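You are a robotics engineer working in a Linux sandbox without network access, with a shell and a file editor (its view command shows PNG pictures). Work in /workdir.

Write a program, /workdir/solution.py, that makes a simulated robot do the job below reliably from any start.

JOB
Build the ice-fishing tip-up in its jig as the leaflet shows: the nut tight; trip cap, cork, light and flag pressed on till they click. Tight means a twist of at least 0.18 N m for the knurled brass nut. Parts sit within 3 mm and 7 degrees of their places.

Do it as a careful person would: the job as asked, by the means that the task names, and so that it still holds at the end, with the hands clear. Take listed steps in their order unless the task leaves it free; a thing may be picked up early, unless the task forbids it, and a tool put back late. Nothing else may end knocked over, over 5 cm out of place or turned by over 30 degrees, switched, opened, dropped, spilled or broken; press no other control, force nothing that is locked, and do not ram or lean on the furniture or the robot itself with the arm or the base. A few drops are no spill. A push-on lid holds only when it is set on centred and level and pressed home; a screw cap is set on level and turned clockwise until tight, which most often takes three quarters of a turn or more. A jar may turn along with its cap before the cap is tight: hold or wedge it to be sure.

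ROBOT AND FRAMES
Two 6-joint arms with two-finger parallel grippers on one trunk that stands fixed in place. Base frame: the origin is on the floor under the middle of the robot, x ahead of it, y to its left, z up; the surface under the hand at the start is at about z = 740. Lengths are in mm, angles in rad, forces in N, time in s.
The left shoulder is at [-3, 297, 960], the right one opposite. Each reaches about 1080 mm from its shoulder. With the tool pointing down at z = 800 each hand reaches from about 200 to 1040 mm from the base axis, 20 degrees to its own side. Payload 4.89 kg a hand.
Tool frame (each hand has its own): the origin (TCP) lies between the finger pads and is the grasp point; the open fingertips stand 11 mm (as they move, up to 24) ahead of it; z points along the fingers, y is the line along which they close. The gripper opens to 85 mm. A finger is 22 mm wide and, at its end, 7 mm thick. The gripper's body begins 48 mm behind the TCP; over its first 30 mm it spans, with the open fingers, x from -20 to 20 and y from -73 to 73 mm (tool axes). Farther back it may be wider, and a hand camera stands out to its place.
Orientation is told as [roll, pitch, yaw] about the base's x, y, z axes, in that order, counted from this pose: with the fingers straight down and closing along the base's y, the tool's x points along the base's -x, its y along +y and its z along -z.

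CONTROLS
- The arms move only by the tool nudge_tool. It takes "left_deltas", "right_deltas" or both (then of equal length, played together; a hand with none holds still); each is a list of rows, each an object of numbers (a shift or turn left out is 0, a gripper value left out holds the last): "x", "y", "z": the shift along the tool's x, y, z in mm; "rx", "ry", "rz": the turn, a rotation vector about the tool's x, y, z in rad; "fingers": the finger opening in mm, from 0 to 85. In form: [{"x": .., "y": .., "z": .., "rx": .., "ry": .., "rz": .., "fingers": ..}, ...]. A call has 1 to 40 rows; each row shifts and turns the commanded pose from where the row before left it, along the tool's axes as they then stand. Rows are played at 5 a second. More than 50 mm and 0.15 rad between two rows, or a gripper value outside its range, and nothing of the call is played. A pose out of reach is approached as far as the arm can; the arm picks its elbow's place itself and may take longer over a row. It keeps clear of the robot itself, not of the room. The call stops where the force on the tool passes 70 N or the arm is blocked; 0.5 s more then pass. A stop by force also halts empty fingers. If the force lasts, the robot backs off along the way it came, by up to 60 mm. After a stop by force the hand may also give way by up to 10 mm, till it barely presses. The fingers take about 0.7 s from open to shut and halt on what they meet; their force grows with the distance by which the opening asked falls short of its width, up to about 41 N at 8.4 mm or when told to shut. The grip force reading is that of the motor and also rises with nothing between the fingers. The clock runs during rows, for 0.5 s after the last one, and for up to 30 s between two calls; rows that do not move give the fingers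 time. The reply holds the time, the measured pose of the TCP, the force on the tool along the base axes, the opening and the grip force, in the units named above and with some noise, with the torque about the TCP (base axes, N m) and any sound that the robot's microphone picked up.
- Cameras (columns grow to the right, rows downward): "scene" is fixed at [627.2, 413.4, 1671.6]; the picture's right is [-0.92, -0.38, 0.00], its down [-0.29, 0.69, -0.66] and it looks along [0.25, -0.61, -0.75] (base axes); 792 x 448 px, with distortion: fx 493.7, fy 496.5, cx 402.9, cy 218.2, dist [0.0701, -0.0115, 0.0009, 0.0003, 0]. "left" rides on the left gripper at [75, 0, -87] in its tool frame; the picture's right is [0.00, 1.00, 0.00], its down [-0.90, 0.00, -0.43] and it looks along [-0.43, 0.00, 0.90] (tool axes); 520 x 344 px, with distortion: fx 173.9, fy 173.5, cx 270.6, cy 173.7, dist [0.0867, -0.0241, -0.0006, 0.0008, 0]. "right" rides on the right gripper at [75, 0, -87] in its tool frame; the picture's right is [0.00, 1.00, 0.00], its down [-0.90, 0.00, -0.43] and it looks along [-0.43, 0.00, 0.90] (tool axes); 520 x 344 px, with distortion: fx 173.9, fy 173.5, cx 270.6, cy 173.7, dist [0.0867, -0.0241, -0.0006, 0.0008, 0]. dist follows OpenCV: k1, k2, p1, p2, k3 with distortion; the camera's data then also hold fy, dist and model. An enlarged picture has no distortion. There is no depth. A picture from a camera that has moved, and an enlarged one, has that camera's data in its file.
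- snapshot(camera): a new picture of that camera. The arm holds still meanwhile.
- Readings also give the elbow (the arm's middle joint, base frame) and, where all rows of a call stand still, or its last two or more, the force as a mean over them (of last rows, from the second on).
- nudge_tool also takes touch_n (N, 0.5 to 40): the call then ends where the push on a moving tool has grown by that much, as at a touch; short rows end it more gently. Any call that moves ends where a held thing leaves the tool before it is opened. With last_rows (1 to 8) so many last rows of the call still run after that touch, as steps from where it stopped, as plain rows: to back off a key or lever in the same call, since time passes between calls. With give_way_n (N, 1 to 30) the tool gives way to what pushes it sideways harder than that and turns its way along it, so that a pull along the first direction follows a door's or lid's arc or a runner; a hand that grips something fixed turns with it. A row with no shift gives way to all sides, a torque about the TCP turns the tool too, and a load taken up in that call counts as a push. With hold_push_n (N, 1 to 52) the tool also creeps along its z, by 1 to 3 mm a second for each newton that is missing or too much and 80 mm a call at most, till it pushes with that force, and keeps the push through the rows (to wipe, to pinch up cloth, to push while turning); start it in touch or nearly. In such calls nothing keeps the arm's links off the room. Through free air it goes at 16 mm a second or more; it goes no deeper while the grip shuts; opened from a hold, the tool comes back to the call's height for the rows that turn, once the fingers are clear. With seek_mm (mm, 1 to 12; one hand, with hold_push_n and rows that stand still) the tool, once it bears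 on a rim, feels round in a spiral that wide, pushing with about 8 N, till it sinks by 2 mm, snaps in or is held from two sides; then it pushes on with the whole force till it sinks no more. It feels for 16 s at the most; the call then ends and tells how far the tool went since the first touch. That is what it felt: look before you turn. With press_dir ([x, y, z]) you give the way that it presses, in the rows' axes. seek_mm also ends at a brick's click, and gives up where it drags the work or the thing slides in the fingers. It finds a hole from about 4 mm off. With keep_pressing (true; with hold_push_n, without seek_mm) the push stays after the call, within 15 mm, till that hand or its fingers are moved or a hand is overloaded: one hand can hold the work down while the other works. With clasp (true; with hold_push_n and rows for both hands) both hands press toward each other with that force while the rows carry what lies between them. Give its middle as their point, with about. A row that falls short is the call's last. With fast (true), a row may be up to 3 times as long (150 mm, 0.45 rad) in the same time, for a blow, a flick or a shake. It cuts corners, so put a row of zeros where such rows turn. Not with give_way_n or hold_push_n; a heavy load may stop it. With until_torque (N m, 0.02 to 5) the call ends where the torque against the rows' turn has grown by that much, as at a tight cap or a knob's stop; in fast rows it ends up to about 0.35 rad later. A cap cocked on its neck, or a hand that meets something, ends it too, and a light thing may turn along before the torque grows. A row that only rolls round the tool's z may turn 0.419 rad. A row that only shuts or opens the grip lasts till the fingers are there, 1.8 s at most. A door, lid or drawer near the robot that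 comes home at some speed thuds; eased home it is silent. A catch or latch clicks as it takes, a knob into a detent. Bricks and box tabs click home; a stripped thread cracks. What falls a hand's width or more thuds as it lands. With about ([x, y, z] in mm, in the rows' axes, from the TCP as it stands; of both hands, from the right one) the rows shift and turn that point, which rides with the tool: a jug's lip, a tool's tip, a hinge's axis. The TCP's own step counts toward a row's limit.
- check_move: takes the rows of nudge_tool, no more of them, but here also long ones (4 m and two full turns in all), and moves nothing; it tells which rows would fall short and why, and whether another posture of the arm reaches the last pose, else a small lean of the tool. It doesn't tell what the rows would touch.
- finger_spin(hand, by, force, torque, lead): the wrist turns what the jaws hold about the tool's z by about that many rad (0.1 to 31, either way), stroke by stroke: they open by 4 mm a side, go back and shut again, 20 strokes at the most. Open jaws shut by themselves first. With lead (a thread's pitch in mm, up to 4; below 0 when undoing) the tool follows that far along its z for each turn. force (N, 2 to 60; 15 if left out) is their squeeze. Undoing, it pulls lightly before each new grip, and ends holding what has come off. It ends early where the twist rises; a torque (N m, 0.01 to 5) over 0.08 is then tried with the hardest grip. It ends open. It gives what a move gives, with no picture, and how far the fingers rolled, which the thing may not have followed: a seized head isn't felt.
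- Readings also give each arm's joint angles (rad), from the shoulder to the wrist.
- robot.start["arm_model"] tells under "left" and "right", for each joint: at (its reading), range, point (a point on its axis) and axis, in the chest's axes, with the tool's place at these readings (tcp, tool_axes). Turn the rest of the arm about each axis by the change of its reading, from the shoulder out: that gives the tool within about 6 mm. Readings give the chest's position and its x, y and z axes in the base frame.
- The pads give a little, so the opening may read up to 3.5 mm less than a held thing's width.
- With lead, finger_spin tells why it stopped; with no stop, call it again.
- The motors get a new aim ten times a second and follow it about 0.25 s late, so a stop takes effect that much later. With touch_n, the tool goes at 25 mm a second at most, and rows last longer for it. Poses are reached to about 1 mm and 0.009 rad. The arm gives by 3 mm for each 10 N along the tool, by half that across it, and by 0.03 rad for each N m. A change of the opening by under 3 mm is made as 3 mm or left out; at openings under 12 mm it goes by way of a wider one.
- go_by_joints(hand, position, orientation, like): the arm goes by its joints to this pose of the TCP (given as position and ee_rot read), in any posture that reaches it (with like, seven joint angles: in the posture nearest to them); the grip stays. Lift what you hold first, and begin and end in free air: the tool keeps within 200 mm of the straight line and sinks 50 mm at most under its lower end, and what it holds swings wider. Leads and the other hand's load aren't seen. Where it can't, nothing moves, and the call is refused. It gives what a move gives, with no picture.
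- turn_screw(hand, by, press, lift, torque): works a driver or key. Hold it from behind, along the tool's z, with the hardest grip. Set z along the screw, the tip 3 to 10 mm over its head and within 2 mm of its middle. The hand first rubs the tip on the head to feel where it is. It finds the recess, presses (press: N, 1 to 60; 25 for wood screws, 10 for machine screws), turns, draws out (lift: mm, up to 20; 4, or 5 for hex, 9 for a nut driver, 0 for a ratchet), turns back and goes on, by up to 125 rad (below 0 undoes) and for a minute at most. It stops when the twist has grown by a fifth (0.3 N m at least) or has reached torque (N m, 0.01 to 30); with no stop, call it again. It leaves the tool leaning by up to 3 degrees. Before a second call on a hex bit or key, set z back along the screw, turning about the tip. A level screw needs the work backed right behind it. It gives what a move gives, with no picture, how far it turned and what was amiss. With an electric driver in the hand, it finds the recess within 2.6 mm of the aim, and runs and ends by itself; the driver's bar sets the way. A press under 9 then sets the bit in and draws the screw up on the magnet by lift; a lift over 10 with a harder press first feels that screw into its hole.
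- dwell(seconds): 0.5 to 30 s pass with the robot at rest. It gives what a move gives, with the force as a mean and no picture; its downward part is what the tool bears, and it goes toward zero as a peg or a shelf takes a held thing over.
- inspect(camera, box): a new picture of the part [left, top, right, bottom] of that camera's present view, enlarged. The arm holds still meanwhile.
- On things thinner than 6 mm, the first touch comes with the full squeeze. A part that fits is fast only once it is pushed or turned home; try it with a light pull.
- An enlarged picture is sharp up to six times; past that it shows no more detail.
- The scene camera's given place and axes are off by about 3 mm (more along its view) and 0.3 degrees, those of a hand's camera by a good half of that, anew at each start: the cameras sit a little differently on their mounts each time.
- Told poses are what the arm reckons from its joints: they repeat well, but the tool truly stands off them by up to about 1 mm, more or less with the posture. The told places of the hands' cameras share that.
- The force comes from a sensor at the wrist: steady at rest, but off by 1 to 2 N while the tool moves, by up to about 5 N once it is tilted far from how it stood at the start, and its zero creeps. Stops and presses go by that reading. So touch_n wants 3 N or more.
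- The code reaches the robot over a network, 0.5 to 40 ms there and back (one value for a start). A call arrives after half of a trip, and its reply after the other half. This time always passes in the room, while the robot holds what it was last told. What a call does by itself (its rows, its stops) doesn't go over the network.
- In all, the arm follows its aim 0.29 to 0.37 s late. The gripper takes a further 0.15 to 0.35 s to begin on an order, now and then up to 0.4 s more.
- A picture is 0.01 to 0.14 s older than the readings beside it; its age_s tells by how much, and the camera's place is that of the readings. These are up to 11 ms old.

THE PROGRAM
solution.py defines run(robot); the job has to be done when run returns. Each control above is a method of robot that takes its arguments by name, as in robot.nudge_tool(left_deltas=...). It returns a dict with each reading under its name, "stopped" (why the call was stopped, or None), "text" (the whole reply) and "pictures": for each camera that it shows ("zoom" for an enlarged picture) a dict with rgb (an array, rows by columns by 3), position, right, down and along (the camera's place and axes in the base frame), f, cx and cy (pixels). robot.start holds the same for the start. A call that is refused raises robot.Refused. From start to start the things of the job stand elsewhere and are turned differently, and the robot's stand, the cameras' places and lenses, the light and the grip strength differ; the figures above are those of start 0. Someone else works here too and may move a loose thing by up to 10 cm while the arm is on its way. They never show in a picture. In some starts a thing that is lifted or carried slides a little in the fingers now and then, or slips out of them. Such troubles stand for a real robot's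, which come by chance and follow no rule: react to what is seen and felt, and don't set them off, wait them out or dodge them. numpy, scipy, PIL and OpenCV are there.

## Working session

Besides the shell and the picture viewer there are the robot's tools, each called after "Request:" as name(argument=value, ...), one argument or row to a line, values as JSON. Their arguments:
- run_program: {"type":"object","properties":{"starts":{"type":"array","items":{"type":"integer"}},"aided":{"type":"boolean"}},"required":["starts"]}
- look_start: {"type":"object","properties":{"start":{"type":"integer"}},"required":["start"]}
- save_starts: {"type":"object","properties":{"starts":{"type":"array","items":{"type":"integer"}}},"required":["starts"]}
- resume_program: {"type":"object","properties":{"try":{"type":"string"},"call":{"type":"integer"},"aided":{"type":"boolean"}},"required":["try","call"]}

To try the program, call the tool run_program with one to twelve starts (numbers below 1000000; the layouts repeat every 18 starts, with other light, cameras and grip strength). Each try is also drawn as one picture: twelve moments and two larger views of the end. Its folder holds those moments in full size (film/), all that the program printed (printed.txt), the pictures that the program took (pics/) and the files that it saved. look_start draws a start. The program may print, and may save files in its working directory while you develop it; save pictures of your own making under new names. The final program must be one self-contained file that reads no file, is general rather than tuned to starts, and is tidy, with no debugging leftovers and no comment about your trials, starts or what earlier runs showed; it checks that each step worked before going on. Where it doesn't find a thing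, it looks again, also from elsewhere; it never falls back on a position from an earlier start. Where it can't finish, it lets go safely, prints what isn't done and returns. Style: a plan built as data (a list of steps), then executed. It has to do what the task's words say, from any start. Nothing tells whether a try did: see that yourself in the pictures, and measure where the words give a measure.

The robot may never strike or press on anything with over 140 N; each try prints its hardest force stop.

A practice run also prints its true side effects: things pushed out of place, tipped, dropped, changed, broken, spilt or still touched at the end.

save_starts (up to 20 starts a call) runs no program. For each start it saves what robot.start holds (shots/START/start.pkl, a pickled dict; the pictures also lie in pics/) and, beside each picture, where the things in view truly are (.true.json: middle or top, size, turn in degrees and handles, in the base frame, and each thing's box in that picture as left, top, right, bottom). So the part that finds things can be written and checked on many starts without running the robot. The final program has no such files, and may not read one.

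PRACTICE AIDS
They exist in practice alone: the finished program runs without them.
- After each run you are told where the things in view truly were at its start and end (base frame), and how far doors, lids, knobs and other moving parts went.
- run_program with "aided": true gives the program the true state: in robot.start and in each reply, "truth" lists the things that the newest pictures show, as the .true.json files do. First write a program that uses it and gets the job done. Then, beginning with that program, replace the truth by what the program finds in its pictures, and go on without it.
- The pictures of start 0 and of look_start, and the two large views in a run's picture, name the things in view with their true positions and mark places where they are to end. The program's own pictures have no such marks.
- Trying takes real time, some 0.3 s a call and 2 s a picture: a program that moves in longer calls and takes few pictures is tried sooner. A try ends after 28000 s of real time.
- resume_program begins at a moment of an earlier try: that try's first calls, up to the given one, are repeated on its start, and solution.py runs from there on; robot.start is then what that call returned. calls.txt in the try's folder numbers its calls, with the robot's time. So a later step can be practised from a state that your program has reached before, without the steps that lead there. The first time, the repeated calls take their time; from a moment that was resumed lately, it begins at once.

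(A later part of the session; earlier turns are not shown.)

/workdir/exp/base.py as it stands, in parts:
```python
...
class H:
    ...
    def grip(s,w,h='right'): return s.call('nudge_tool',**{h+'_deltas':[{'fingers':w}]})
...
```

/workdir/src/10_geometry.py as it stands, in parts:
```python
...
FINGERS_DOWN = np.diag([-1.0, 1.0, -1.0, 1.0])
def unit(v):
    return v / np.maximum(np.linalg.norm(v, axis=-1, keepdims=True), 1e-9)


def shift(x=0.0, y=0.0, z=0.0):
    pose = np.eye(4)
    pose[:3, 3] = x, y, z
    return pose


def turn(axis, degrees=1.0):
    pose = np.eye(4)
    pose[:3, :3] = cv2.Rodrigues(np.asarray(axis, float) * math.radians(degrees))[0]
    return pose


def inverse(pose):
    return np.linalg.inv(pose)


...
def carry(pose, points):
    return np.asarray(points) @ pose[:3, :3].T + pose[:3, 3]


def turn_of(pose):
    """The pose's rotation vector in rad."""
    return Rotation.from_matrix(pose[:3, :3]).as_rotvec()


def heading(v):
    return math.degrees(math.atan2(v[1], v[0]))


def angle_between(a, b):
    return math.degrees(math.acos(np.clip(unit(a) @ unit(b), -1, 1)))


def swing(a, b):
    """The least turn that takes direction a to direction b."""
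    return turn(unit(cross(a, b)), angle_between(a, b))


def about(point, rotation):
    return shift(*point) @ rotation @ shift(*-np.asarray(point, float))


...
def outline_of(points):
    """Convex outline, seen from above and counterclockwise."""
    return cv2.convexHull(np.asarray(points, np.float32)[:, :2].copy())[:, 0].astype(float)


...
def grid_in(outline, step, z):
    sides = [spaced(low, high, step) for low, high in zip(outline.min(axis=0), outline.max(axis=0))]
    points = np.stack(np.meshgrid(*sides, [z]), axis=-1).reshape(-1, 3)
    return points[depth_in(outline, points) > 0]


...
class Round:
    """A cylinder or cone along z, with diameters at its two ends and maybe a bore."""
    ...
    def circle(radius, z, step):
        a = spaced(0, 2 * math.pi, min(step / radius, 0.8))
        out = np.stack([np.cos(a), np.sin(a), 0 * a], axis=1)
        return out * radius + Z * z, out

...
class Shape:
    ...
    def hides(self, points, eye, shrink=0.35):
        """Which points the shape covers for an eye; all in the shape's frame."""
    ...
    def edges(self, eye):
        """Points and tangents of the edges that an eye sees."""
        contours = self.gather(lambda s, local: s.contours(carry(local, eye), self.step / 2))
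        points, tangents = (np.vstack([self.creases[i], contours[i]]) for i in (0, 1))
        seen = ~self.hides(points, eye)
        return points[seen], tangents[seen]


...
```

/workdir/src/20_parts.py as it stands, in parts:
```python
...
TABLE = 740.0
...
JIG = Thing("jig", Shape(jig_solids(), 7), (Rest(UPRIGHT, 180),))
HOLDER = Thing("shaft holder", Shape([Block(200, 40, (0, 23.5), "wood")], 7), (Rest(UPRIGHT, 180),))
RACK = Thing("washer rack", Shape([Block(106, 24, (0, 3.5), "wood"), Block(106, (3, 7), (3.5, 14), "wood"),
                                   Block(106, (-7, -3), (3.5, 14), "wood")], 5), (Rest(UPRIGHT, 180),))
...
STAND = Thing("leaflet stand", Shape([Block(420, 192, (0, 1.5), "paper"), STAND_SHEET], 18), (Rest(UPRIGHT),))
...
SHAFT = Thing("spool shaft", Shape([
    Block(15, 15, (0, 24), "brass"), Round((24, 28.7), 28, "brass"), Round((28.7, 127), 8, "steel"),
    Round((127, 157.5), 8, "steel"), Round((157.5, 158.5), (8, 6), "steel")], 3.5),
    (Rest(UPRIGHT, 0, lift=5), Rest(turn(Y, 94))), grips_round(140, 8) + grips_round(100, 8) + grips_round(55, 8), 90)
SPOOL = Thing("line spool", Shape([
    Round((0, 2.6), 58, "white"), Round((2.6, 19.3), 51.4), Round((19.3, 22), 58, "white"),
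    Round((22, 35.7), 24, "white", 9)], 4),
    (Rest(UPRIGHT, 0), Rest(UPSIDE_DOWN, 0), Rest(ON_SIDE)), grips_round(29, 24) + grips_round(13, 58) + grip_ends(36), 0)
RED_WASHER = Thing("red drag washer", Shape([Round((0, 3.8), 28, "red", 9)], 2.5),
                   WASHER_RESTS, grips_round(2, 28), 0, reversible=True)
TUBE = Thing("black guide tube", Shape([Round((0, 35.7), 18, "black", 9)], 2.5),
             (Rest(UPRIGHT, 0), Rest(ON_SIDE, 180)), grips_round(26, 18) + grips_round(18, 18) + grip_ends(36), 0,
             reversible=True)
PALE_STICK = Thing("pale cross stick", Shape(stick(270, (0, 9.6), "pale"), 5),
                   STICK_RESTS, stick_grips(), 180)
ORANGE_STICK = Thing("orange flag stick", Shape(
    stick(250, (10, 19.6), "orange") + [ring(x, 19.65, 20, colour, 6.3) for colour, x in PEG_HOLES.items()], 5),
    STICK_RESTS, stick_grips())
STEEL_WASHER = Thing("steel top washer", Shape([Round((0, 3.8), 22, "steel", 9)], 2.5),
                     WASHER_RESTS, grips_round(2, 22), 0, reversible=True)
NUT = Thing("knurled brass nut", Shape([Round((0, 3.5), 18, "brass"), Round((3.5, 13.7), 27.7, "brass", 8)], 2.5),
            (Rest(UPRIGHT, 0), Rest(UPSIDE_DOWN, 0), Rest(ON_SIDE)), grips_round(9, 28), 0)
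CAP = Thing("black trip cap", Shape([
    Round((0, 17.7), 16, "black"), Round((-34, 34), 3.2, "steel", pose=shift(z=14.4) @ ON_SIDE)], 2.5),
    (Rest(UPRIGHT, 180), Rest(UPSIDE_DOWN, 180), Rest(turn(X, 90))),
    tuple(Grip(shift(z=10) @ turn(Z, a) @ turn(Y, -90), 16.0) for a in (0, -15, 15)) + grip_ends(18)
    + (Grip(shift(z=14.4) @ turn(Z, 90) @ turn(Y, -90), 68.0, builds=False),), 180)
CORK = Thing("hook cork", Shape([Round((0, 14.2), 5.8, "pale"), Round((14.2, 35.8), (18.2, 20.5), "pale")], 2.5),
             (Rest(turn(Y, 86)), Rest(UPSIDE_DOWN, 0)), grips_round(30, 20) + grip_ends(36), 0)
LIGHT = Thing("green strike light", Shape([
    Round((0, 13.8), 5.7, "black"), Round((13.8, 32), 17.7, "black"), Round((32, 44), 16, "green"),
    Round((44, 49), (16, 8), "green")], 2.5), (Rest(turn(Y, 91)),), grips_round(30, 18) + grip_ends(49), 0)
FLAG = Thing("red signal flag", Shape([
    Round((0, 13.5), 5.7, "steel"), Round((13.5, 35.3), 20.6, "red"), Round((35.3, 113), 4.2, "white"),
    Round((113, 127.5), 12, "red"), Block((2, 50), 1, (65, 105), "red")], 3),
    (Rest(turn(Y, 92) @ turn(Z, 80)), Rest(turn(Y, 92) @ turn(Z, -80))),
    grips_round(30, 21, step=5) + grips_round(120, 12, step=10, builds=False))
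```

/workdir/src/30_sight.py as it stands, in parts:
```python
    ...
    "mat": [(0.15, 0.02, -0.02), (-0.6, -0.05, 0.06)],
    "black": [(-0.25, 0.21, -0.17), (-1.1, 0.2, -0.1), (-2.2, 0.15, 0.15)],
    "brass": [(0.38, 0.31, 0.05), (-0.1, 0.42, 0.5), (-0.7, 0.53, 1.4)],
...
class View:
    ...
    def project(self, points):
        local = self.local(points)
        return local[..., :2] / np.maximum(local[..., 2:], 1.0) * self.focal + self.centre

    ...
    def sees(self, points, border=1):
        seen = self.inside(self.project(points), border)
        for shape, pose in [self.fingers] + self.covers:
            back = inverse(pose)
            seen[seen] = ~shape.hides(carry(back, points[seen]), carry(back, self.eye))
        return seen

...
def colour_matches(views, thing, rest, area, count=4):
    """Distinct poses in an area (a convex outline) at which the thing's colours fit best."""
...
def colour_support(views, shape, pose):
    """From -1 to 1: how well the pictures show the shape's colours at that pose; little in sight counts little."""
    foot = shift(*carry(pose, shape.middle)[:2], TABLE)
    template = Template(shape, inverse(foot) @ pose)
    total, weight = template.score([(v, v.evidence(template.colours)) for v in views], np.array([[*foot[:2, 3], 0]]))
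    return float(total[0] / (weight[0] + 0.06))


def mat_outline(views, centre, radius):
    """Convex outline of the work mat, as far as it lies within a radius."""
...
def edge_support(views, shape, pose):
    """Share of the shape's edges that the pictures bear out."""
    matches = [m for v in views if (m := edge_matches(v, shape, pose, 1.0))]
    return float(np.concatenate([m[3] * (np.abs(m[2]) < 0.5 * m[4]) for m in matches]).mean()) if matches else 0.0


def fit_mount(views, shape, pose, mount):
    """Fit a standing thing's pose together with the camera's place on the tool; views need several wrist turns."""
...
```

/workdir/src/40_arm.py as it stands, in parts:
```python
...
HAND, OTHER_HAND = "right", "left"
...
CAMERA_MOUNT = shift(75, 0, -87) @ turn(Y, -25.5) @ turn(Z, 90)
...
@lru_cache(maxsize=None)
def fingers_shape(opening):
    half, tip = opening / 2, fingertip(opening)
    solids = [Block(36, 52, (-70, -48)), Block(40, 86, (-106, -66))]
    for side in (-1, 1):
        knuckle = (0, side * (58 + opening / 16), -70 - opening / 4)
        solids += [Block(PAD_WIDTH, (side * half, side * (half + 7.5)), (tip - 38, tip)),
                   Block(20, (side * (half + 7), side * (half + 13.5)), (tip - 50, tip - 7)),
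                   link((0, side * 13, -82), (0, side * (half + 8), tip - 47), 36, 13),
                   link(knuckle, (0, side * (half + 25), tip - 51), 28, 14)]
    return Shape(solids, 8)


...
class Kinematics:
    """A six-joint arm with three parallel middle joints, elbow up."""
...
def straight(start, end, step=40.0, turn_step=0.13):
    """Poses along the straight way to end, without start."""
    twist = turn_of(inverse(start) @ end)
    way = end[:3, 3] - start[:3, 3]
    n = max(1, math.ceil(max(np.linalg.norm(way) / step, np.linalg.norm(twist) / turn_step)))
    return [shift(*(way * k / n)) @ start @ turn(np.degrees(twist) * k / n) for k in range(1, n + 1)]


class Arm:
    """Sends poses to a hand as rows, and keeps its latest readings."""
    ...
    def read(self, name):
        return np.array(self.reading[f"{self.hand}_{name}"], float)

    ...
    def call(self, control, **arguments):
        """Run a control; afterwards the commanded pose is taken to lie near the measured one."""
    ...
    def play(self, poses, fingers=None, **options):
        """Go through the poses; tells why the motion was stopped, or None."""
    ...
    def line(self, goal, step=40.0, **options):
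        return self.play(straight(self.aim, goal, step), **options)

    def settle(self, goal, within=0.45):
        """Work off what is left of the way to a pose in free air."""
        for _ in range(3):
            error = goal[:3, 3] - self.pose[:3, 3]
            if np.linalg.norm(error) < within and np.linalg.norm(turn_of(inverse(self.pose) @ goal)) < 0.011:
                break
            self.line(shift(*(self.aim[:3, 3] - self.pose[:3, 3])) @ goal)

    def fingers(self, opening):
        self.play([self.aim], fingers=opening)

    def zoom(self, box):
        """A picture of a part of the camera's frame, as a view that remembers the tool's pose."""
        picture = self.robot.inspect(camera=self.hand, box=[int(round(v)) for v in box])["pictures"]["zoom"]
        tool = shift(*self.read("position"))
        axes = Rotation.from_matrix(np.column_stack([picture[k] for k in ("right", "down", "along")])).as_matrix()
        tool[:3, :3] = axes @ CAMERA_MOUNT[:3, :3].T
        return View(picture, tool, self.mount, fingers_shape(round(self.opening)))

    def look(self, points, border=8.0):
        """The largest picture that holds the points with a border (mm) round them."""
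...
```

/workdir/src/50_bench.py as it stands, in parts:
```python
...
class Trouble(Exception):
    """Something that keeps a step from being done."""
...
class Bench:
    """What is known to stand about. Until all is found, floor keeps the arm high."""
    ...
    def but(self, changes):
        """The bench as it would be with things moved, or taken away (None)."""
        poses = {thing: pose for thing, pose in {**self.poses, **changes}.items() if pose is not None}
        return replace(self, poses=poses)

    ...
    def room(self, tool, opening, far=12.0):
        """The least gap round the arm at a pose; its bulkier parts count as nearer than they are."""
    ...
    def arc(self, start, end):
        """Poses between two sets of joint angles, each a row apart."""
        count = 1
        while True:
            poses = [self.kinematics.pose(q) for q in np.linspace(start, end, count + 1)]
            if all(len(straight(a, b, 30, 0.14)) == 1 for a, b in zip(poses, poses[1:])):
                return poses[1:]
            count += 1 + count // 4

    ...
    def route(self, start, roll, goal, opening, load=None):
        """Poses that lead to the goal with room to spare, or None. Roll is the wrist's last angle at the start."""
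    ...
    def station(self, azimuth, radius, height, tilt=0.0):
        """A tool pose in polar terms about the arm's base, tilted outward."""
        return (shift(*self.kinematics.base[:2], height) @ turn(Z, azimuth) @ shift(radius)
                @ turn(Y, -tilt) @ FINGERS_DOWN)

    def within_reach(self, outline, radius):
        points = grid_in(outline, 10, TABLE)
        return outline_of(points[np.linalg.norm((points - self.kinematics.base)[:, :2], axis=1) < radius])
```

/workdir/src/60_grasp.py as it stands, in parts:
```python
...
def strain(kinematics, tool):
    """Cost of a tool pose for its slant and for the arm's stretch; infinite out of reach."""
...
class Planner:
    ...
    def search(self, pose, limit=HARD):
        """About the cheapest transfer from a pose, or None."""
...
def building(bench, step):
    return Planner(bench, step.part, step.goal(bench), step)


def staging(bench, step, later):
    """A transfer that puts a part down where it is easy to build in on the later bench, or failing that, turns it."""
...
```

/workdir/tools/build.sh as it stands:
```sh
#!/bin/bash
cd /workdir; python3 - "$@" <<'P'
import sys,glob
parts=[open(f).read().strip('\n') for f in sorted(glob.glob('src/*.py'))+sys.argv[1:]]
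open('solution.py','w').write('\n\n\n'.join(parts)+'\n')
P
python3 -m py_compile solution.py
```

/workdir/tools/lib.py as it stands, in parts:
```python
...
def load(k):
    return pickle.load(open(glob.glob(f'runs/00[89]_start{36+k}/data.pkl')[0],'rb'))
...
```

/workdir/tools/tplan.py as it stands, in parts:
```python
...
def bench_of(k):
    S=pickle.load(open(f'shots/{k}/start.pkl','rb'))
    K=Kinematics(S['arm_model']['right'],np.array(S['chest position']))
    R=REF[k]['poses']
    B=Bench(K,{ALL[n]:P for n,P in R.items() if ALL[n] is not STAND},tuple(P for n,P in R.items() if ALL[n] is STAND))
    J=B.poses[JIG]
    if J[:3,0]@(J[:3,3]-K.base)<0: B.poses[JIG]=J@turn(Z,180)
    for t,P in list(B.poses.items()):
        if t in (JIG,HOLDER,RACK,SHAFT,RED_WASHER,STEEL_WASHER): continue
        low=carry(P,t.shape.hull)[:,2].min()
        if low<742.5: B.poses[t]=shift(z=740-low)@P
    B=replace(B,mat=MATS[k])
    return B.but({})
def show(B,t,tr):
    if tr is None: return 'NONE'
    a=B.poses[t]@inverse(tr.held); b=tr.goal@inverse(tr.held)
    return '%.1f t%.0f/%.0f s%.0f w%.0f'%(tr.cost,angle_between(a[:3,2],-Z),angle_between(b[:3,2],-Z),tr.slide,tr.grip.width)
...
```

```bash
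cd /workdir; sed -i 's/"black": \[(-0.25, 0.21, -0.17), (-1.1, 0.2, -0.1), (-2.2, 0.15, 0.15)\]/"black": [(-0.25, 0.21, -0.17), (-1.1, 0.2, -0.1), (-2.2, 0.15, 0.15), (-1.5, 0.55, 0.1)]/' src/30_sight.py
cat > src/70_scout.py <<'E'
# ---------------------------------------------------------------------------
# Scouting: move the camera about and keep the bench up to date.
# ---------------------------------------------------------------------------

OPEN = 85.0
CLEAR_BOX, WIDE_BOX = (130, 0, 410, 185), (90, 0, 450, 215)
SURVEY = [(a, 650, 1080, 0) for a in (-20, 3, 26, 49)] + [(a, 830, 1080, 8) for a in (48, 34, 20, 6, -8, -22)]
SURVEY_AFAR = [(a, 780, 1200, 38) for a in (-8, 18, 44)]
SURVEY_AGAIN = [(a, 790, 1050, 25) for a in (-26, -13, 0, 13, 27, 41, 55)] + [(a, 700, 1060, -8) for a in (56, 38, 15, -8, -30)]
SEARCH_ORDER = (HOLDER, ORANGE_STICK, PALE_STICK, SPOOL, FLAG, SHAFT, LIGHT, RED_WASHER, STEEL_WASHER, RACK, CAP, TUBE, NUT, CORK)
SURE, LIKELY = 0.8, 0.62
PARTS = [step.part for step in PLAN]


def quality(views, shape, pose):
    return 0.6 * colour_support(views, shape, pose) + edge_support(views, shape, pose)


def settled(views, thing, pose, within):
    """The pose of a thing that lies about, fitted to the pictures."""
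    loose = (2.5, 1.5, 1.5) if thing.grips else (0.3, 0.1, 0.1)
    return fit_edges(views, thing.shape, pose, np.array([within, within, *loose, 5]), within)


def best_match(views, thing, rests, area, count=4):
    """Quality and pose of the best match in an area."""
    matches = [(0.0, None)]
    for rest in rests:
        for pose in colour_matches(views, thing, rest, area, count):
            for guess in [pose] + [pose @ turn(Z, 180)] * (thing is STAND):
                fitted = settled(views, thing, guess, 1.2 * thing.shape.step)
                matches.append((quality(views, thing.shape, fitted), fitted))
    return max(matches, key=lambda match: match[0])


class Scout:
    def __init__(self, robot):
        self.arm = Arm(robot, HAND)
        kinematics = Kinematics(robot.start["arm_model"][HAND], np.array(robot.start["chest position"]))
        self.bench = Bench(kinematics, floor=TABLE + 280)
        self.load = None

    def note(self, thing, pose):
        self.bench = self.bench.but({thing: pose})

    def go(self, goal):
        """Travel to a pose, if there is a way."""
        arm = self.arm
        poses = self.bench.route(arm.aim, arm.read("joint angles")[-1], goal, arm.opening, self.load)
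        if poses and arm.play(poses):
            raise Trouble("the arm was stopped on its way")
        return bool(poses)

    def travel(self, goal):
        if not self.go(goal):
            raise Trouble("there is no free way for the arm")

    def without(self, views, thing):
        """The views, with all other things marked as covers."""
        for view in views:
            view.covers = self.bench.but({thing: None}).covers
        return views

    def sweep(self, stations, box=CLEAR_BOX):
        return [self.arm.zoom(box) for station in stations if self.go(self.bench.station(*station))]

    def survey(self):
        """Find the furniture, tune the camera's mount on the jig, and find the parts."""
        views, afar = self.sweep(SURVEY), self.sweep(SURVEY_AFAR, WIDE_BOX)
        mat = mat_outline(views + afar, self.bench.kinematics.base, 1300)
        if mat is None:
            raise Trouble("the work mat isn't found")
        self.bench = replace(self.bench, mat=mat)
        while len(self.bench.stands) < 3:
            score, pose = best_match(self.without(views + afar, None), STAND, STAND.rests, self.bench.area(250, 1400), 8)
            if score < LIKELY:
                break
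            self.bench = replace(self.bench, stands=self.bench.stands + (pose,))
        if not self.spot(JIG, views) and not self.spot(JIG, views + self.sweep(SURVEY_AGAIN), LIKELY):
            raise Trouble("the jig isn't found")
        self.bench = replace(self.bench, floor=TABLE + 170)
        views += self.calibrate()
        for view in views + afar:
            view.camera = view.tool @ self.arm.mount
        self.bench = replace(self.bench, stands=tuple(settled(self.without(views + afar, None), STAND, pose, 6)
                                                      for pose in self.bench.stands))
        missing = [thing for thing in SEARCH_ORDER if not self.spot(thing, views)]
        if missing:
            views += self.sweep(SURVEY_AGAIN)
            for thing in missing:
                self.spot(thing, views, LIKELY)
        self.bench = replace(self.bench, floor=TABLE)

    def spot(self, thing, views, enough=SURE, area=None):
        """Search the pictures for a thing; the likelier rests are tried first."""
        area = self.bench.area(5, 1090) if area is None else area
        best = 0.0, None
        for rests in (thing.rests[:2 if thing is FLAG else 1], thing.rests[1:]):
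            if best[0] < SURE + 0.1:
                best = max(best, best_match(self.without(views, thing), thing, rests, area), key=lambda match: match[0])
        if best[0] >= enough:
            self.note(thing, best[1])
        return best[0] >= enough

    def calibrate(self):
        """Look at the jig with the wrist turned several ways, and fit both the jig and the mount."""
        jig, views = self.bench.poses[JIG], []
        outward = jig[:3, 3] - self.bench.kinematics.base
        if jig[:3, 0] @ outward < 0:
            jig = jig @ turn(Z, 180)
        for roll, tilt, distance in ((0, 25, 230), (100, 8, 200), (0, 0, 135), (-100, 8, 200), (-150, 8, 240)):
            if self.go(facing(carry(jig, Z * 60), heading(outward), tilt, roll, distance)):
                views += [self.arm.look(carry(jig, JIG.shape.hull), 10), self.arm.look(carry(jig, [Z * 20]), 40)]
        if len(views) < 6:
            raise Trouble("the jig is out of reach")
        jig, self.arm.mount = fit_mount(self.without(views, JIG), JIG.shape, jig, self.arm.mount)
        self.note(JIG, jig)
        return views[::2]

    def viewpoints(self, thing, points):
        """Tool poses from which some points are well seen, each from another side than those before."""
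        bench, middle = self.bench, (points.min(axis=0) + points.max(axis=0)) / 2
        covers = [(shape, inverse(pose)) for shape, pose in bench.but({thing: None}).covers]
        azimuth, near = heading(middle - bench.kinematics.base), 80 + 0.5 * np.linalg.norm(points - middle, axis=1).max()
        points, options = points[::1 + len(points) // 40], []
        for (side, tilt), roll, more in itertools.product(
                [(0, 0), (0, 20), (0, 42), (-65, 30), (65, 30), (-35, 45), (35, 45), (180, 20)], (0, -80, 80, 155), (0, 70, 150)):
            tool = facing(middle, azimuth + side, tilt, roll - side, near + more, 25)
            if (cost := strain(bench.kinematics, tool)) < math.inf:
                eye = carry(tool, self.arm.mount[:3, 3])
                hidden = np.logical_or.reduce([shape.hides(carry(back, points), carry(back, eye)) for shape, back in covers])
                options.append([0.6 * cost + more / 70 + 6 * hidden.mean(), unit(eye - middle), tool])
        while options:
            here = self.arm.aim
            options.sort(key=lambda option: -option[0] - 0.15 * np.linalg.norm(turn_of(inverse(here) @ option[2])))
            _, direction, tool = options.pop()
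            if bench.room(tool, OPEN, 15) >= 15:
                yield tool
                for option in options:
                    option[0] += 0.12 * max(0, 35 - angle_between(direction, option[1]))

    def close_looks(self, thing, points, count=2, border=14.0):
        if self.arm.opening < OPEN - 5:
            self.arm.fingers(OPEN)
        reached = (tool for tool in itertools.islice(self.viewpoints(thing, points), 8) if self.go(tool))
        return self.without([self.arm.look(points, border) for _ in itertools.islice(reached, count)], thing)

    def confirm(self, thing):
        """Close pictures of a thing, if it lies where it was last seen; its pose is fitted anew."""
        if (pose := self.bench.poses.get(thing)) is None:
            return None
        views = self.close_looks(thing, carry(pose, thing.shape.cloud))
        pose = settled(views, thing, pose, 5)
        if quality(views, thing.shape, pose) < LIKELY:
            return None
        self.note(thing, pose)
        return views

    def locate(self, thing):
        """Close pictures of a loose thing. If it isn't where it was, search round there and then everywhere."""
        if views := self.confirm(thing):
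            return views
        last, views = self.bench.poses.get(thing), []
        self.note(thing, None)
        if last is not None:
            around = carry(last, thing.shape.middle) * (1, 1, 0) + Round.circle(130 + thing.shape.radius / 2, TABLE, 40)[0]
            views = self.close_looks(thing, around, 3, 0)
            if self.spot(thing, views) and (close := self.confirm(thing)):
                return close
        for stations, enough in ((SURVEY, SURE), (SURVEY_AGAIN, LIKELY)):
            self.note(thing, None)
            views += self.sweep(stations)
            if self.spot(thing, views, enough) and (close := self.confirm(thing)):
                return close
        self.note(thing, None)
        raise Trouble(f"the {thing.name} isn't found")
E
python - <<'E'
s=open('/workdir/src/50_bench.py').read()
a=s.index("    def within_reach")
s=s[:a]+'''    def area(self, beyond, radius):
        """Outline of the mat and a little beyond, within a radius of the arm's base."""
        points = grid_in(self.mat + beyond * unit(self.mat - self.mat.mean(axis=0)), 10, TABLE)
        return outline_of(points[np.linalg.norm((points - self.kinematics.base)[:, :2], axis=1) < radius])


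def facing(point, azimuth, tilt, roll, distance, aside=10.0):
    """A tool pose that points at a spot from a distance, tilted toward an azimuth."""
    return shift(*point) @ turn(Z, azimuth) @ turn(Y, -tilt) @ turn(Z, roll) @ FINGERS_DOWN @ shift(-aside, 0, -distance)
'''
open('/workdir/src/50_bench.py','w').write(s)
E
cat > src/80_build.py <<'E'
# ---------------------------------------------------------------------------
# Building: take a part, bring it to its seat, finish it and check it.
# ---------------------------------------------------------------------------

TOUCH = 5.0


class Builder(Scout):
    def take(self, part, transfer, views):
        """Grasp and lift a part that the views show."""
        arm, pose = self.arm, self.bench.poses[part]
        arm.fingers(transfer.opening)
        self.travel(shift(*transfer.come * HOVER) @ pose @ inverse(transfer.held))
        last = self.without([arm.look(carry(pose, part.shape.hull))], part)
        pose = settled(views + last, part, pose, 2.5)
        if quality(last, part.shape, pose) < LIKELY - 0.15:
            raise Trouble(f"the {part.name} has moved")
        self.note(part, pose)
        tool = pose @ inverse(transfer.held)
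        above = shift(*transfer.come * HOVER) @ tool
        if arm.play([above] + straight(above, tool, 6), touch_n=TOUCH + 2) and np.linalg.norm((arm.pose - tool)[:3, 3]) > 2.5:
            arm.line(above)
            raise Trouble(f"the fingers met something beside the {part.name}")
        arm.settle(tool)
        arm.fingers(0)
        if not -5 < arm.opening - transfer.grip.width < 1.5:
            arm.fingers(transfer.opening)
            arm.line(above)
            raise Trouble(f"the {part.name} wasn't grasped")
        self.load = part.shape, centred(inverse(arm.pose) @ pose, transfer.grip)
        self.note(part, None)
        self.check_hold(part)
        arm.play([shift(z=3) @ arm.aim] + straight(shift(z=3) @ arm.aim, above, 10))

    def check_hold(self, part):
        """Fit the part's pose in the fingers anew."""
        arm, held = self.arm, self.load[1]
        near = carry(held, part.shape.cloud)
        views = self.without([arm.look(carry(arm.pose, near[np.linalg.norm(near, axis=1) < 130]))], part)
        tool = views[0].tool
        pose = fit_edges(views, part.shape, tool @ held, np.array([0.5, 0.5, 0.5, 0.5, 1.5, 0.5]), 2.5, tool[:3, :3])
        self.load = part.shape, inverse(tool) @ pose

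    def align(self, goal):
        """Bring the held part to a pose in free air."""
        self.arm.settle(goal @ inverse(self.load[1]), point=self.load[1][:3, 3])

    def height(self, goal):
        """How far the held part is above a pose."""
        return (self.arm.pose @ self.load[1])[2, 3] - goal[2, 3]

    def lower(self, goal, to, force=TOUCH, step=2.0):
        """Go down till the part is at that height over a pose, or touches."""
        arm = self.arm
        return arm.line(shift(z=to - self.height(goal)) @ arm.aim, step, touch_n=force)

    def let_go(self, part, transfer, pose):
        arm = self.arm
        arm.fingers(transfer.grip.width + LETTING_GO)
        self.load = None
        self.note(part, pose)
        arm.line(shift(*transfer.leave * HOVER) @ arm.aim, 12, touch_n=2 * TOUCH)

    def set_down(self, part, transfer):
        goal = transfer.goal
        self.travel(shift(z=20 + ENTRY_GAP) @ goal @ inverse(self.load[1]))
        self.lower(goal, 8, step=6)
        self.lower(goal, -3, 3.5, 1.0)
        self.let_go(part, transfer, goal)

    def insert(self, step, transfer):
        goal = transfer.goal
        self.travel(shift(z=step.entry + ENTRY_GAP) @ goal @ inverse(self.load[1]))
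        self.check_hold(step.part)
        self.align(shift(z=step.entry + 4) @ goal)
        self.lower(goal, max(step.entry - 8, transfer.slide), step=1.0)
        if self.height(goal) > step.entry - 4:
            self.feel()
        getattr(self, step.finish)(step, transfer)

    def feel(self):
        arm = self.arm
        arm.play([arm.aim] * 2, hold_push_n=8, seek_mm=4, press_dir=[float(v) for v in -arm.aim[2, :3]])

    def lay(self, step, transfer):
        self.lower(transfer.goal, transfer.slide or -2, TOUCH + 3, 3)
        self.let_go(step.part, transfer, transfer.goal)

    def screw(self, step, transfer):
        for _ in range(8):
            self.arm.call("finger_spin", hand=HAND, by=31, force=20, torque=0.3, lead=1.25)
            if self.height(transfer.goal) < 1:
                break
        self.let_go(step.part, transfer, transfer.goal)

    def press(self, step, transfer):
        self.lower(transfer.goal, -12, 32, 1.0)
        self.arm.line(shift(z=3) @ self.arm.aim)
        self.let_go(step.part, transfer, transfer.goal)

    def verify(self, step):
        part, goal = step.part, self.bench.poses[step.part]
        shaft = self.bench.poses[SHAFT]
        points = carry(goal, part.shape.cloud)
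        views = self.close_looks(part, np.vstack([points, carry(shaft, [Z * 160])]) if step.base is SHAFT else points)
        pose = fit_edges(views, part.shape, goal, np.array([1, 1, 3, 1, 1, 2]), 3)
        self.note(part, pose)
        if part is not SHAFT and step.base is SHAFT:
            self.note(SHAFT, fit_edges(self.without(views, SHAFT), SHAFT.shape, shaft, np.array([.3, .3, .1, .3, .3, .01]), 2))

    def do(self, step):
        part = step.part
        for _ in range(4):
            views = self.locate(part)
            if transfer := building(self.bench, step).search(self.bench.poses[part], EASY):
                self.take(part, transfer, views)
                self.insert(step, transfer)
                return self.verify(step)
            if not (transfer := staging(self.bench, step, self.bench)):
                raise Trouble(f"there is no way to take the {part.name}")
            self.take(part, transfer, views)
            self.set_down(part, transfer)


def centred(held, grip):
    """The pose in the hand after the fingers have pushed the part to their middle and squared it."""
    frame = held @ grip.frame
    squared = about(frame[:3, 3], swing(frame[:3, 1], Y * np.sign(frame[1, 1])))
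    return shift(y=-frame[1, 3]) @ squared @ held


def park(robot):
    """Take the idle arm out of the way."""
    arm = Arm(robot, OTHER_HAND)
    arm.line(shift(*arm.pose[:2, 3], 1150) @ FINGERS_DOWN)
    arm.line(shift(330, 520, 1150) @ FINGERS_DOWN)
E
python - <<'E'
s=open('/workdir/src/40_arm.py').read()
a=s.index("    def settle"); b=s.index("    def fingers")
s=s[:a]+'''    def settle(self, goal, within=0.35, point=np.zeros(3)):
        """Go to a pose in free air, and work off what a point of the tool's frame is still off by."""
        for attempt in range(5):
            error = carry(goal, point) - carry(self.pose, point)
            twist = turn_of(goal @ inverse(self.pose))
            if np.linalg.norm(error * (1, 1, 0.6)) < within * (1 + attempt / 4) and np.linalg.norm(twist) < 0.009:
                break
            if np.linalg.norm(twist) < 0.009:
                self.line(shift(*error) @ self.aim)
            else:
                self.line(goal)

'''+s[b:]
open('/workdir/src/40_arm.py','w').write(s)
E
cat > exp/debug.py <<'E'
import pickle, time, re, traceback, os
np.set_printoptions(precision=2,suppress=True,linewidth=200)
LOG=open('log.txt','w'); T0=time.time(); TRUTH={}; NCALL=[0]; NPIC=[0]
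NAMES={t.name:t for t in [JIG,HOLDER,RACK]+PARTS}
def log(*a): print(*a,file=LOG,flush=True)
class Spy:
    def __init__(s,robot): s._r=robot; s.start=robot.start; s.Refused=robot.Refused
    def __getattr__(s,n):
        f=getattr(s._r,n)
        def g(**k):
            r=f(**k); NCALL[0]+=1
            for t in r.get('truth') or []: TRUTH[t['name']]=t
            if n!='inspect':
                rows=k.get('right_deltas') or []
                opt={a:(np.round(b,2).tolist() if isinstance(b,list) else b) for a,b in k.items() if not a.endswith('deltas') and a!='hand'}
                extra=[l for l in r['text'].split('\n') if l and not l.startswith(('left_','right_','clock','chest'))]
                fi=rows[0].get('fingers') if rows else None
                log(f"  {NCALL[0]} {'' if n=='nudge_tool' else n} n{len(rows)}{'' if fi is None else ' f%.0f'%fi} {opt or ''} t={r['clock']:.0f} p={r['right_position']} F={r['right_force']} w={r['right_width']}", ' '.join(extra)[:400])
            return r
        return g
def draw(v,S,P,im,col=(255,255,0),r=3):
    p,_=S.edges(carry(inverse(P),v.eye)); p=carry(P,p); p=p[v.sees(p)]
    for u in v.project(p): cv2.circle(im,tuple(int(round(a*4)) for a in u),r,col,-1,cv2.LINE_AA,2)
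SHAPES={id(t.shape):t for t in NAMES.values()}
_fit=fit_edges
def fit_edges(views,shape,pose,give,within=4.0,axes=np.eye(3)):
    out=_fit(views,shape,pose,give,within,axes)
    who=[f.name for f in traceback.extract_stack()[-3:-1]]; who=who[0] if who[1]=='settled' else who[1]
    t=SHAPES.get(id(shape))
    if t and who not in('best_match','survey') and views:
        d=(carry(out,shape.middle)-carry(pose,shape.middle))@axes; a=np.degrees(turn_of(out@inverse(pose)))@axes
        tr=TRUTH.get(t.name); NPIC[0]+=1
        c=carry(out,shape.hull); c=(c.min(0)+c.max(0))/2
        log(f"FIT {NPIC[0]} {who} {t.name} moved {d} {a} col {colour_support(views,shape,out):.2f} edge {edge_support(views,shape,out):.2f} at {out[:3,3]}", '' if not tr or 'centre' not in tr else f"truth-err {carry(out,shape.middle)-tr['centre']}")
        ims=[]
        for v in views[-3:]:
            im=v.rgb.copy(); draw(v,shape,out,im); ims.append(cv2.resize(im,(640,424),interpolation=cv2.INTER_AREA))
        cv2.imwrite(f'fit{NPIC[0]:03d}.jpg',np.hstack(ims)[:,:,::-1])
        pickle.dump(dict(name=t.name,who=who,pose=pose,out=out,give=give,within=within,axes=axes,views=[dict(jpg=cv2.imencode('.jpg',v.rgb,[1,97])[1],f=v.focal,c=v.centre,tool=v.tool,camera=v.camera,w=[w for w in range(90) if fingers_shape(w) is v.fingers[0]][0],covers=[(SHAPES[id(s)].name if id(s) in SHAPES else 'stand',p) for s,p in v.covers]) for v in views]),open(f'fit{NPIC[0]:03d}.pkl','wb'))
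    return out
def wrap(cls,name,show=lambda *a:''):
    f=getattr(cls,name)
    def g(self,*a,**k):
        log(f'> {name}',show(self,*a),f'[{time.time()-T0:.0f}s]'); return f(self,*a,**k)
    setattr(cls,name,g)
def tdesc(b,part,tr,*a):
    t=b.bench.poses[part]@inverse(tr.held); u=tr.goal@inverse(tr.held)
    return f"{part.name} cost {tr.cost:.1f} w{tr.grip.width:.0f} z {t[:3,2]} -> {u[:3,2]} x {u[:3,0]} slide {tr.slide} goal {tr.goal[:3,3]}"
wrap(Builder,'take',tdesc); wrap(Builder,'locate',lambda b,t:t.name)
for n in ('insert','set_down','verify','feel'): wrap(Builder,n)
_lower=Builder.lower
def lower(self,goal,*a,**k):
    p=(self.arm.pose@self.load[1]); off=p[:3,3]-goal[:3,3]; r=_lower(self,goal,*a,**k); log('   lower',a,'from',off,'lean',np.degrees(turn_of(p@inverse(goal))),'height %.1f'%self.height(goal)); return r
Builder.lower=lower
_spot=Scout.spot
def spot(self,thing,views,*a,**k):
    r=_spot(self,thing,views,*a,**k); P=self.bench.poses.get(thing); tr=TRUTH.get(thing.name)
    log('spot',thing.name,r,'' if P is None else f"q {quality(views,thing.shape,P):.2f} at {P[:3,3]} {'' if not tr else carry(P,thing.shape.middle)-tr['centre']}",f'[{time.time()-T0:.0f}s]'); return r
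Scout.spot=spot
def save(b,tag):
    pickle.dump(dict(call=NCALL[0],poses={t.name:p for t,p in b.bench.poses.items()},stands=b.bench.stands,mat=b.bench.mat,kin=b.bench.kinematics.__dict__,mount=b.arm.mount,aim=b.arm.aim,lens=b.arm.lens),open(f'state_{tag}.pkl','wb'))
    log('STATE',tag,'call',NCALL[0])
def restore(robot,path):
    S=pickle.load(open(path,'rb')); b=Builder.__new__(Builder); a=b.arm=Arm.__new__(Arm); NCALL[0]=S['call']
    a.robot,a.hand,a.aim,a.lens,a.mount,a.heard=robot,HAND,S['aim'],S['lens'],S['mount'],''
    a.reading=robot.dwell(seconds=.5)
    K=Kinematics.__new__(Kinematics); K.__dict__.update(S['kin'])
    b.bench=Bench(K,{NAMES[n]:p for n,p in S['poses'].items()},S['stands'],S['mat']); b.load=None
    return b
E
cat > exp/run1.py <<'E'
def run(robot):
    robot=Spy(robot)
    for t in robot.start.get('truth',[]): TRUTH[t['name']]=t
    park(robot); b=Builder(robot); b.survey(); log('mount',(inverse(CAMERA_MOUNT)@b.arm.mount)[:3,3],b.bench.stands)
    for i,st in enumerate(PLAN):
        save(b,i)
        try: b.do(st)
        except Trouble as e: print('trouble',st.part.name,e); break
E
bash tools/build.sh exp/debug.py exp/run1.py
```

```text
(no output)
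```

Request:
run_program(
  starts=[0],
  aided=true,
)

```text
start 0: the program ran to its end; ended at 382 s after 184 calls; force stops 0; side effects: none; picture: runs/011_start0/film.png
truly, at the start (base frame, mm): spool shaft middle [910.0, -460.0, 824.0], turned -90.0 degrees; line spool middle [983.0, -267.0, 758.0], turned -64.0 degrees; red drag washer middle [870.0, 10.0, 756.0], turned -90.0 degrees; black guide tube middle [778.0, -403.0, 758.0], turned -75.0 degrees; pale cross stick middle [664.0, -103.0, 750.0], turned 100.0 degrees; orange flag stick middle [798.0, -26.0, 750.0], turned 76.0 degrees; steel top washer middle [870.0, 65.0, 756.0], turned -90.0 degrees; knurled brass nut middle [976.0, -386.0, 747.0], turned -80.0 degrees; black trip cap middle [956.0, -677.0, 749.0], turned 109.0 degrees; red signal flag middle [886.0, -724.0, 746.0], turned -23.0 degrees; green strike light middle [672.0, -324.0, 749.0], turned -155.0 degrees; hook cork middle [755.0, -338.0, 749.0], turned 11.0 degrees
truly, at the end (base frame, mm): spool shaft middle [890.0, -235.0, 824.0], turned -90.0 degrees; line spool middle [890.0, -235.0, 793.0], turned 176.0 degrees; red drag washer middle [891.0, -235.0, 813.0], turned -153.0 degrees; black guide tube middle [889.0, -235.0, 833.0], turned -45.0 degrees; pale cross stick middle [723.0, -82.0, 750.0], turned 100.0 degrees; orange flag stick middle [798.0, -26.0, 750.0], turned 76.0 degrees; steel top washer middle [870.0, 65.0, 756.0], turned -90.0 degrees; knurled brass nut middle [976.0, -386.0, 747.0], turned -80.0 degrees; black trip cap middle [956.0, -677.0, 749.0], turned 109.0 degrees; red signal flag middle [886.0, -724.0, 746.0], turned -23.0 degrees; green strike light middle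 [672.0, -324.0, 749.0], turned -155.0 degrees; hook cork middle [755.0, -338.0, 749.0], turned 11.0 degrees
trouble pale cross stick the pale cross stick wasn't grasped
```

```bash
cd /workdir; grep -v '^  [0-9]* *n[0-9]*  *t=' runs/011_start0/log.txt | cut -c1-260 | sed -n 1,200p | grep -v "^  [0-9]*  n1 f[1-9]"
```

```text
spot jig True q 1.19 at [ 888.62 -233.35  740.62]  [34s]
spot shaft holder True q 1.23 at [ 910.35 -534.14  740.29]  [50s]
spot orange flag stick True q 1.05 at [797.52 -25.13 740.28] [-0.7   0.96  0.13] [52s]
spot pale cross stick True q 1.22 at [ 663.39 -102.26  741.03] [-0.63  0.79  0.83] [55s]
spot line spool True q 1.25 at [ 982.25 -266.09  740.79] [-1.11  0.82  0.63] [57s]
spot red signal flag True q 1.28 at [ 893.69 -657.96  752.14] [ 0.63 -0.01 -0.6 ] [60s]
spot spool shaft True q 0.95 at [ 910.39 -458.64  746.36] [-0.36  1.06  1.61] [62s]
spot green strike light True q 0.96 at [ 693.71 -312.54  750.61] [-0.26  0.63  1.3 ] [63s]
spot red drag washer True q 1.35 at [869.68  11.15 754.16] [-0.41  1.15  0.06] [64s]
spot steel top washer True q 1.28 at [869.23  66.36 753.98] [-0.84  1.36 -0.12] [65s]
spot washer rack False  [67s]
spot black trip cap True q 1.35 at [ 956.46 -675.78  740.56] [0.31 1.24 0.41] [68s]
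spot black guide tube True q 1.07 at [ 777.61 -401.57  740.81] [-0.36  1.28  0.66] [70s]
spot knurled brass nut True q 0.97 at [ 974.68 -385.01  740.5 ] [-1.33  1.    0.35] [71s]
spot hook cork True q 1.10 at [ 772.82 -337.21  748.12] [-0.03  0.83  0.41] [73s]
spot washer rack True q 0.91 at [868.83  34.24 740.04]  [99s]
mount [-0.97 -1.08  0.81] (array([[  -0.08,    1.  ,   -0.  , 1107.26],
       [  -1.  ,   -0.08,   -0.  ,   27.66],
       [  -0.  ,    0.  ,    1.  ,  740.62],
       [   0.  ,    0.  ,    0.  ,    1.  ]]), array([[  -0.  ,   -1.  ,    0.  , 1129.99],
       [   1.  ,   -0.  ,   -0.  , -473.46],
       [   0.  ,    0.  ,    1.  ,  741.14],
       [   0.  ,    0.  ,    0.  ,    1.  ]]))
STATE 0 call 67
> locate spool shaft [99s]
FIT 1 confirm spool shaft moved [ 0.   -0.34 -1.58] [-0.3   0.44 -0.01] col -0.23 edge 0.80 at [ 909.78 -459.39  744.78] truth-err [-0.36  0.72  0.03]
> take spool shaft cost 0.1 w8 z [-0. -0. -1.] -> [-0.  0. -1.] x [-0.97  0.26  0.  ] slide 0.0 goal [ 889.07 -234.4   745.42] [104s]
FIT 2 take spool shaft moved [ 0.03  0.01 -0.06] [ 0.08 -0.04  0.  ] col -0.19 edge 0.81 at [ 909.86 -459.28  744.71] truth-err [-0.34  0.73 -0.04]
  75  n11 {'touch_n': 7.0} t=146 p=[909.5, -459.5, 893.0] F=[0.3, -0.3, 0.5] w=23.5 right joints allow a turn about the tool's z of: [2.967, -2.967]
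  79  n1 f0  t=150 p=[909.5, -459.6, 893.0] F=[0.3, -0.5, -0.3] w=7.9 right joints allow a turn about the tool's z of: [2.967, -2.967]
FIT 3 check_hold spool shaft moved [0.05 0.38 0.03] [-0.12 -0.13 -0.  ] col -0.17 edge 0.85 at [ 909.82 -459.5   744.68] truth-err [-0.48  0.58 -0.07]
> insert  [110s]
FIT 4 check_hold spool shaft moved [0.   0.08 0.09] [-0.1   0.26  0.  ] col -0.05 edge 0.81 at [ 888.72 -233.46  782.2 ] truth-err [ 0.05  0.89 -0.55]
  85  n13 {'touch_n': 5.0} t=161 p=[889.3, -235.3, 910.2] F=[-0.2, -0.7, -1.3] w=7.9 right joints allow a turn about the tool's z of: [2.618, -3.316]
   lower (16,) from [-0.08 -0.09 28.08] lean [ 0.33  0.2  -0.17] height 16.4
  86  n7 {'touch_n': 8.0} t=163 p=[889.2, -235.4, 892.8] F=[-0.2, -0.2, 1.8] w=7.9 right joints allow a turn about the tool's z of: [2.618, -3.316]
   lower (-2, 8.0, 3) from [-0.18  0.31 16.38] lean [ 0.33  0.2  -0.17] height -1.0
  88  n5 {'touch_n': 10.0} t=167 p=[889.2, -235.3, 952.1] F=[-0.5, -0.1, -0.5] w=18.0 right joints allow a turn about the tool's z of: [2.618, -3.316]
> verify  [119s]
FIT 5 verify spool shaft moved [-0.16  0.61 -0.49] [-0.1  -0.01  0.  ] col 0.01 edge 0.86 at [ 888.92 -233.93  744.93] truth-err [-1.13  1.09  0.18]
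STATE 1 call 93
> locate line spool [122s]
FIT 6 confirm line spool moved [ 0.04 -0.11 -1.3 ] [0.09 0.13 0.02] col 0.20 edge 0.88 at [ 982.26 -266.17  739.48] truth-err [-1.07  0.71 -0.67]
> take line spool cost 1.5 w58 z [ 0.14  0.48 -0.87] -> [ 0.35 -0.35 -0.87] x [ 0.62 -0.61  0.49] slide 4.0 goal [ 888.93 -233.92  773.93] [134s]
FIT 7 take line spool moved [ 0.12  0.09 -0.15] [-0.    0.05  0.  ] col 0.24 edge 0.80 at [ 982.36 -266.08  739.33] truth-err [-0.95  0.8  -0.82]
  101  n11 {'touch_n': 7.0} t=202 p=[981.1, -268.6, 763.1] F=[-0.9, -0.6, 0.5] w=73.9 right joints allow a turn about the tool's z of: [1.222, -4.712]
  104  n1 f0  t=206 p=[981.3, -268.7, 764.9] F=[-1.0, -0.1, 0.4] w=58.1 right joints allow a turn about the tool's z of: [1.222, -4.712]
FIT 8 check_hold line spool moved [0.58 0.17 0.09] [ 0.07 -0.09  0.04] col 0.23 edge 0.75 at [ 982.36 -265.56  739.54] truth-err [ 0.14  1.34 -0.61]
> insert  [147s]
FIT 9 check_hold line spool moved [ 0.24  0.13 -0.08] [0.04 0.55 0.02] col 0.75 edge 0.68 at [ 889.21 -233.41  916.1 ] truth-err [ 0.2  -0.2  -1.05]
  111  n12 {'touch_n': 5.0} t=223 p=[886.7, -231.3, 921.2] F=[-0.5, -0.2, 0.7] w=58.1 right joints allow a turn about the tool's z of: [5.236, -0.698]
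   lower (122,) from [ -0.04   0.09 133.37] lean [-0.27 -0.26  0.04] height 122.1
  112  n40 {'touch_n': 8.0} t=232 p=[886.3, -232.0, 801.6] F=[3.4, -1.8, 1.2] w=58.1 right joints allow a turn about the tool's z of: [5.236, -0.698]
   lower (4.0, 8.0, 3) from [ -0.01   0.02 122.07] lean [-0.2  -0.33  0.09] height 2.5
  114  n5 {'touch_n': 10.0} t=237 p=[885.5, -230.8, 861.0] F=[-0.2, -0.2, -0.2] w=68.4 right joints allow a turn about the tool's z of: [5.236, -0.698]
> verify  [164s]
FIT 10 verify line spool moved [-0.41 -0.2   0.88] [ 0.14 -0.21 -0.  ] col 0.61 edge 0.72 at [ 888.59 -234.08  774.81] truth-err [-1.39  1.02 -0.34]
FIT 11 verify spool shaft moved [ 0.31 -0.24  0.  ] [ 0.07  0.29 -0.  ] col 0.29 edge 0.80 at [ 888.83 -234.07  744.93] truth-err [-0.82  0.85  0.18]
STATE 2 call 119
> locate red drag washer [168s]
FIT 12 confirm red drag washer moved [-0.19 -0.74 -1.49] [-0.03  0.   -0.  ] col 0.51 edge 0.98 at [869.49  10.4  752.67] truth-err [-0.61  0.4  -1.43]
> take red drag washer cost 3.2 w28 z [ 0.14  0.48 -0.87] -> [ 0.47  0.13 -0.87] x [-0.84 -0.23 -0.49] slide 12.0 goal [ 889.17 -234.14  809.93] [183s]
FIT 13 take red drag washer moved [-0.27 -0.06  0.11] [ 0.47 -0.11  0.04] col 0.30 edge 0.97 at [869.22  10.36 752.78] truth-err [-0.87  0.34 -1.32]
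  127  n11 {'touch_n': 7.0} t=273 p=[867.7, 4.0, 773.4] F=[-0.8, -0.8, 1.0] w=44.4 right joints allow a turn about the tool's z of: [4.014, -1.92]
  129  n1 f0  t=276 p=[867.1, 4.8, 772.5] F=[-0.7, -1.0, 0.9] w=27.6 right joints allow a turn about the tool's z of: [4.014, -1.92]
FIT 14 check_hold red drag washer moved [-0.35  0.19 -0.17] [-0.04  0.3   0.02] col 0.55 edge 0.92 at [868.63  10.75 753.1 ] truth-err [-0.46  0.74 -1.  ]
> insert  [193s]
FIT 15 check_hold red drag washer moved [-0.12  0.06 -0.05] [-0.03  0.19  0.02] col 0.25 edge 0.86 at [ 889.61 -234.36  916.27] truth-err [-0.39  0.71 -0.83]
  138  n13 {'touch_n': 5.0} t=289 p=[883.8, -235.7, 915.2] F=[-0.4, -0.2, 0.6] w=27.6 right joints allow a turn about the tool's z of: [3.142, -2.793]
   lower (86,) from [ 0.19  0.45 98.39] lean [0.18 0.06 0.28] height 85.9
  139  n25 {'touch_n': 8.0} t=294 p=[883.3, -235.7, 840.3] F=[-0.3, -0.3, 1.1] w=27.6 right joints allow a turn about the tool's z of: [3.142, -2.793]
   lower (12.0, 8.0, 3) from [ 0.29  0.35 85.89] lean [0.18 0.06 0.28] height 11.0
  141  n5 {'touch_n': 10.0} t=299 p=[882.9, -236.0, 900.0] F=[-0.3, 0.1, 0.1] w=38.4 right joints allow a turn about the tool's z of: [3.142, -2.793]
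> verify  [207s]
FIT 16 verify red drag washer moved [ 0.77 -0.54  0.1 ] [ 0.02 -0.08  0.  ] col 0.10 edge 0.83 at [ 889.95 -234.68  810.04] truth-err [-1.07  0.39 -1.06]
FIT 17 verify spool shaft moved [ 0.1  -0.23  0.  ] [ 0.12 -0.12  0.  ] col 0.29 edge 0.83 at [ 889.11 -234.14  744.94] truth-err [-0.72  0.62  0.19]
STATE 3 call 146
> locate black guide tube [211s]
FIT 18 confirm black guide tube moved [-0.36 -0.26 -2.03] [-0.24 -0.38 -0.03] col 0.54 edge 0.99 at [ 777.36 -401.9   738.78] truth-err [-0.72  1.02 -1.37]
> take black guide tube cost 0.9 w18 z [ 0.33 -0.19 -0.92] -> [ 0.38  0.   -0.92] x [-0.92 -0.   -0.38] slide 0.0 goal [ 889.33 -234.35  813.94] [226s]
FIT 19 take black guide tube moved [0.01 0.01 0.  ] [-0.14 -0.06 -0.01] col 0.51 edge 0.99 at [ 777.39 -401.93  738.78] truth-err [-0.71  1.03 -1.37]
  154  n11 {'touch_n': 7.0} t=331 p=[773.7, -400.2, 781.3] F=[0.2, 0.3, 1.3] w=34.3 right joints allow a turn about the tool's z of: [2.618, -3.316]
  157  n1 f0  t=334 p=[774.3, -399.9, 781.2] F=[-1.0, -0.2, 1.3] w=18.0 right joints allow a turn about the tool's z of: [2.618, -3.316]
FIT 20 check_hold black guide tube moved [-0.35  0.02 -0.2 ] [-0.11 -0.13  0.05] col 0.57 edge 0.90 at [ 777.91 -401.6   739.1 ] truth-err [-0.28  0.29 -1.05]
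> insert  [236s]
FIT 21 check_hold black guide tube moved [-0.16 -0.02 -0.16] [-0.11  0.48  0.05] col 0.34 edge 0.77 at [ 888.92 -233.72  916.98] truth-err [-0.92  0.09 -1.17]
  163  n13 {'touch_n': 5.0} t=344 p=[884.6, -234.6, 937.0] F=[-0.8, -0.3, 1.3] w=18.0 right joints allow a turn about the tool's z of: [2.967, -2.967]
   lower (82,) from [-0.27 -0.23 94.06] lean [-0.15  0.29 -0.07] height 81.2
  164  n28 {'touch_n': 8.0} t=350 p=[885.0, -234.3, 856.0] F=[-0.5, 0.1, 3.9] w=18.0 right joints allow a turn about the tool's z of: [2.967, -2.967]
   lower (-2, 8.0, 3) from [-0.97 -0.33 81.16] lean [-0.15  0.29 -0.07] height 0.2
  166  n5 {'touch_n': 10.0} t=354 p=[884.8, -234.1, 915.6] F=[-0.1, 0.2, -0.4] w=28.3 right joints allow a turn about the tool's z of: [2.967, -2.967]
> verify  [249s]
FIT 22 verify black guide tube moved [-0.43  0.38 -0.  ] [ 0.21 -0.26 -0.  ] col 0.06 edge 0.95 at [ 888.98 -233.91  813.94] truth-err [-0.09  0.94 -1.22]
FIT 23 verify spool shaft moved [ 0.01  0.17 -0.  ] [-0.15 -0.04  0.  ] col 0.30 edge 0.83 at [ 889.18 -234.17  744.93] truth-err [-0.7   0.79  0.18]
STATE 4 call 171
> locate pale cross stick [252s]
FIT 24 confirm pale cross stick moved [-0.07 -0.64 -1.97] [ 0.53 -1.41  0.06] col 0.72 edge 0.92 at [ 663.56 -102.8   739.07] truth-err [-0.7   0.15 -1.14]
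> take pale cross stick cost 1.0 w22 z [ 0.03  0.01 -1.  ] -> [-0.  0. -1.] x [-0.  1.  0.] slide 0.0 goal [ 889.44 -234.23  849.93] [256s]
FIT 25 take pale cross stick moved [ 0.03 -0.11  0.01] [ 0.02 -0.08  0.  ] col 0.74 edge 0.92 at [ 663.61 -102.91  739.08] truth-err [-0.67  0.03 -1.13]
  179  n11 {'touch_n': 7.0} t=376 p=[658.4, -76.1, 765.2] F=[-0.7, 0.1, 0.5] w=37.7 right joints allow a turn about the tool's z of: [4.363, -1.571]
  182  n1 f0  t=379 p=[658.4, -76.8, 766.3] F=[-0.5, -0.2, -0.1] w=0.0 right joints allow a turn about the tool's z of: [4.363, -1.571]
```

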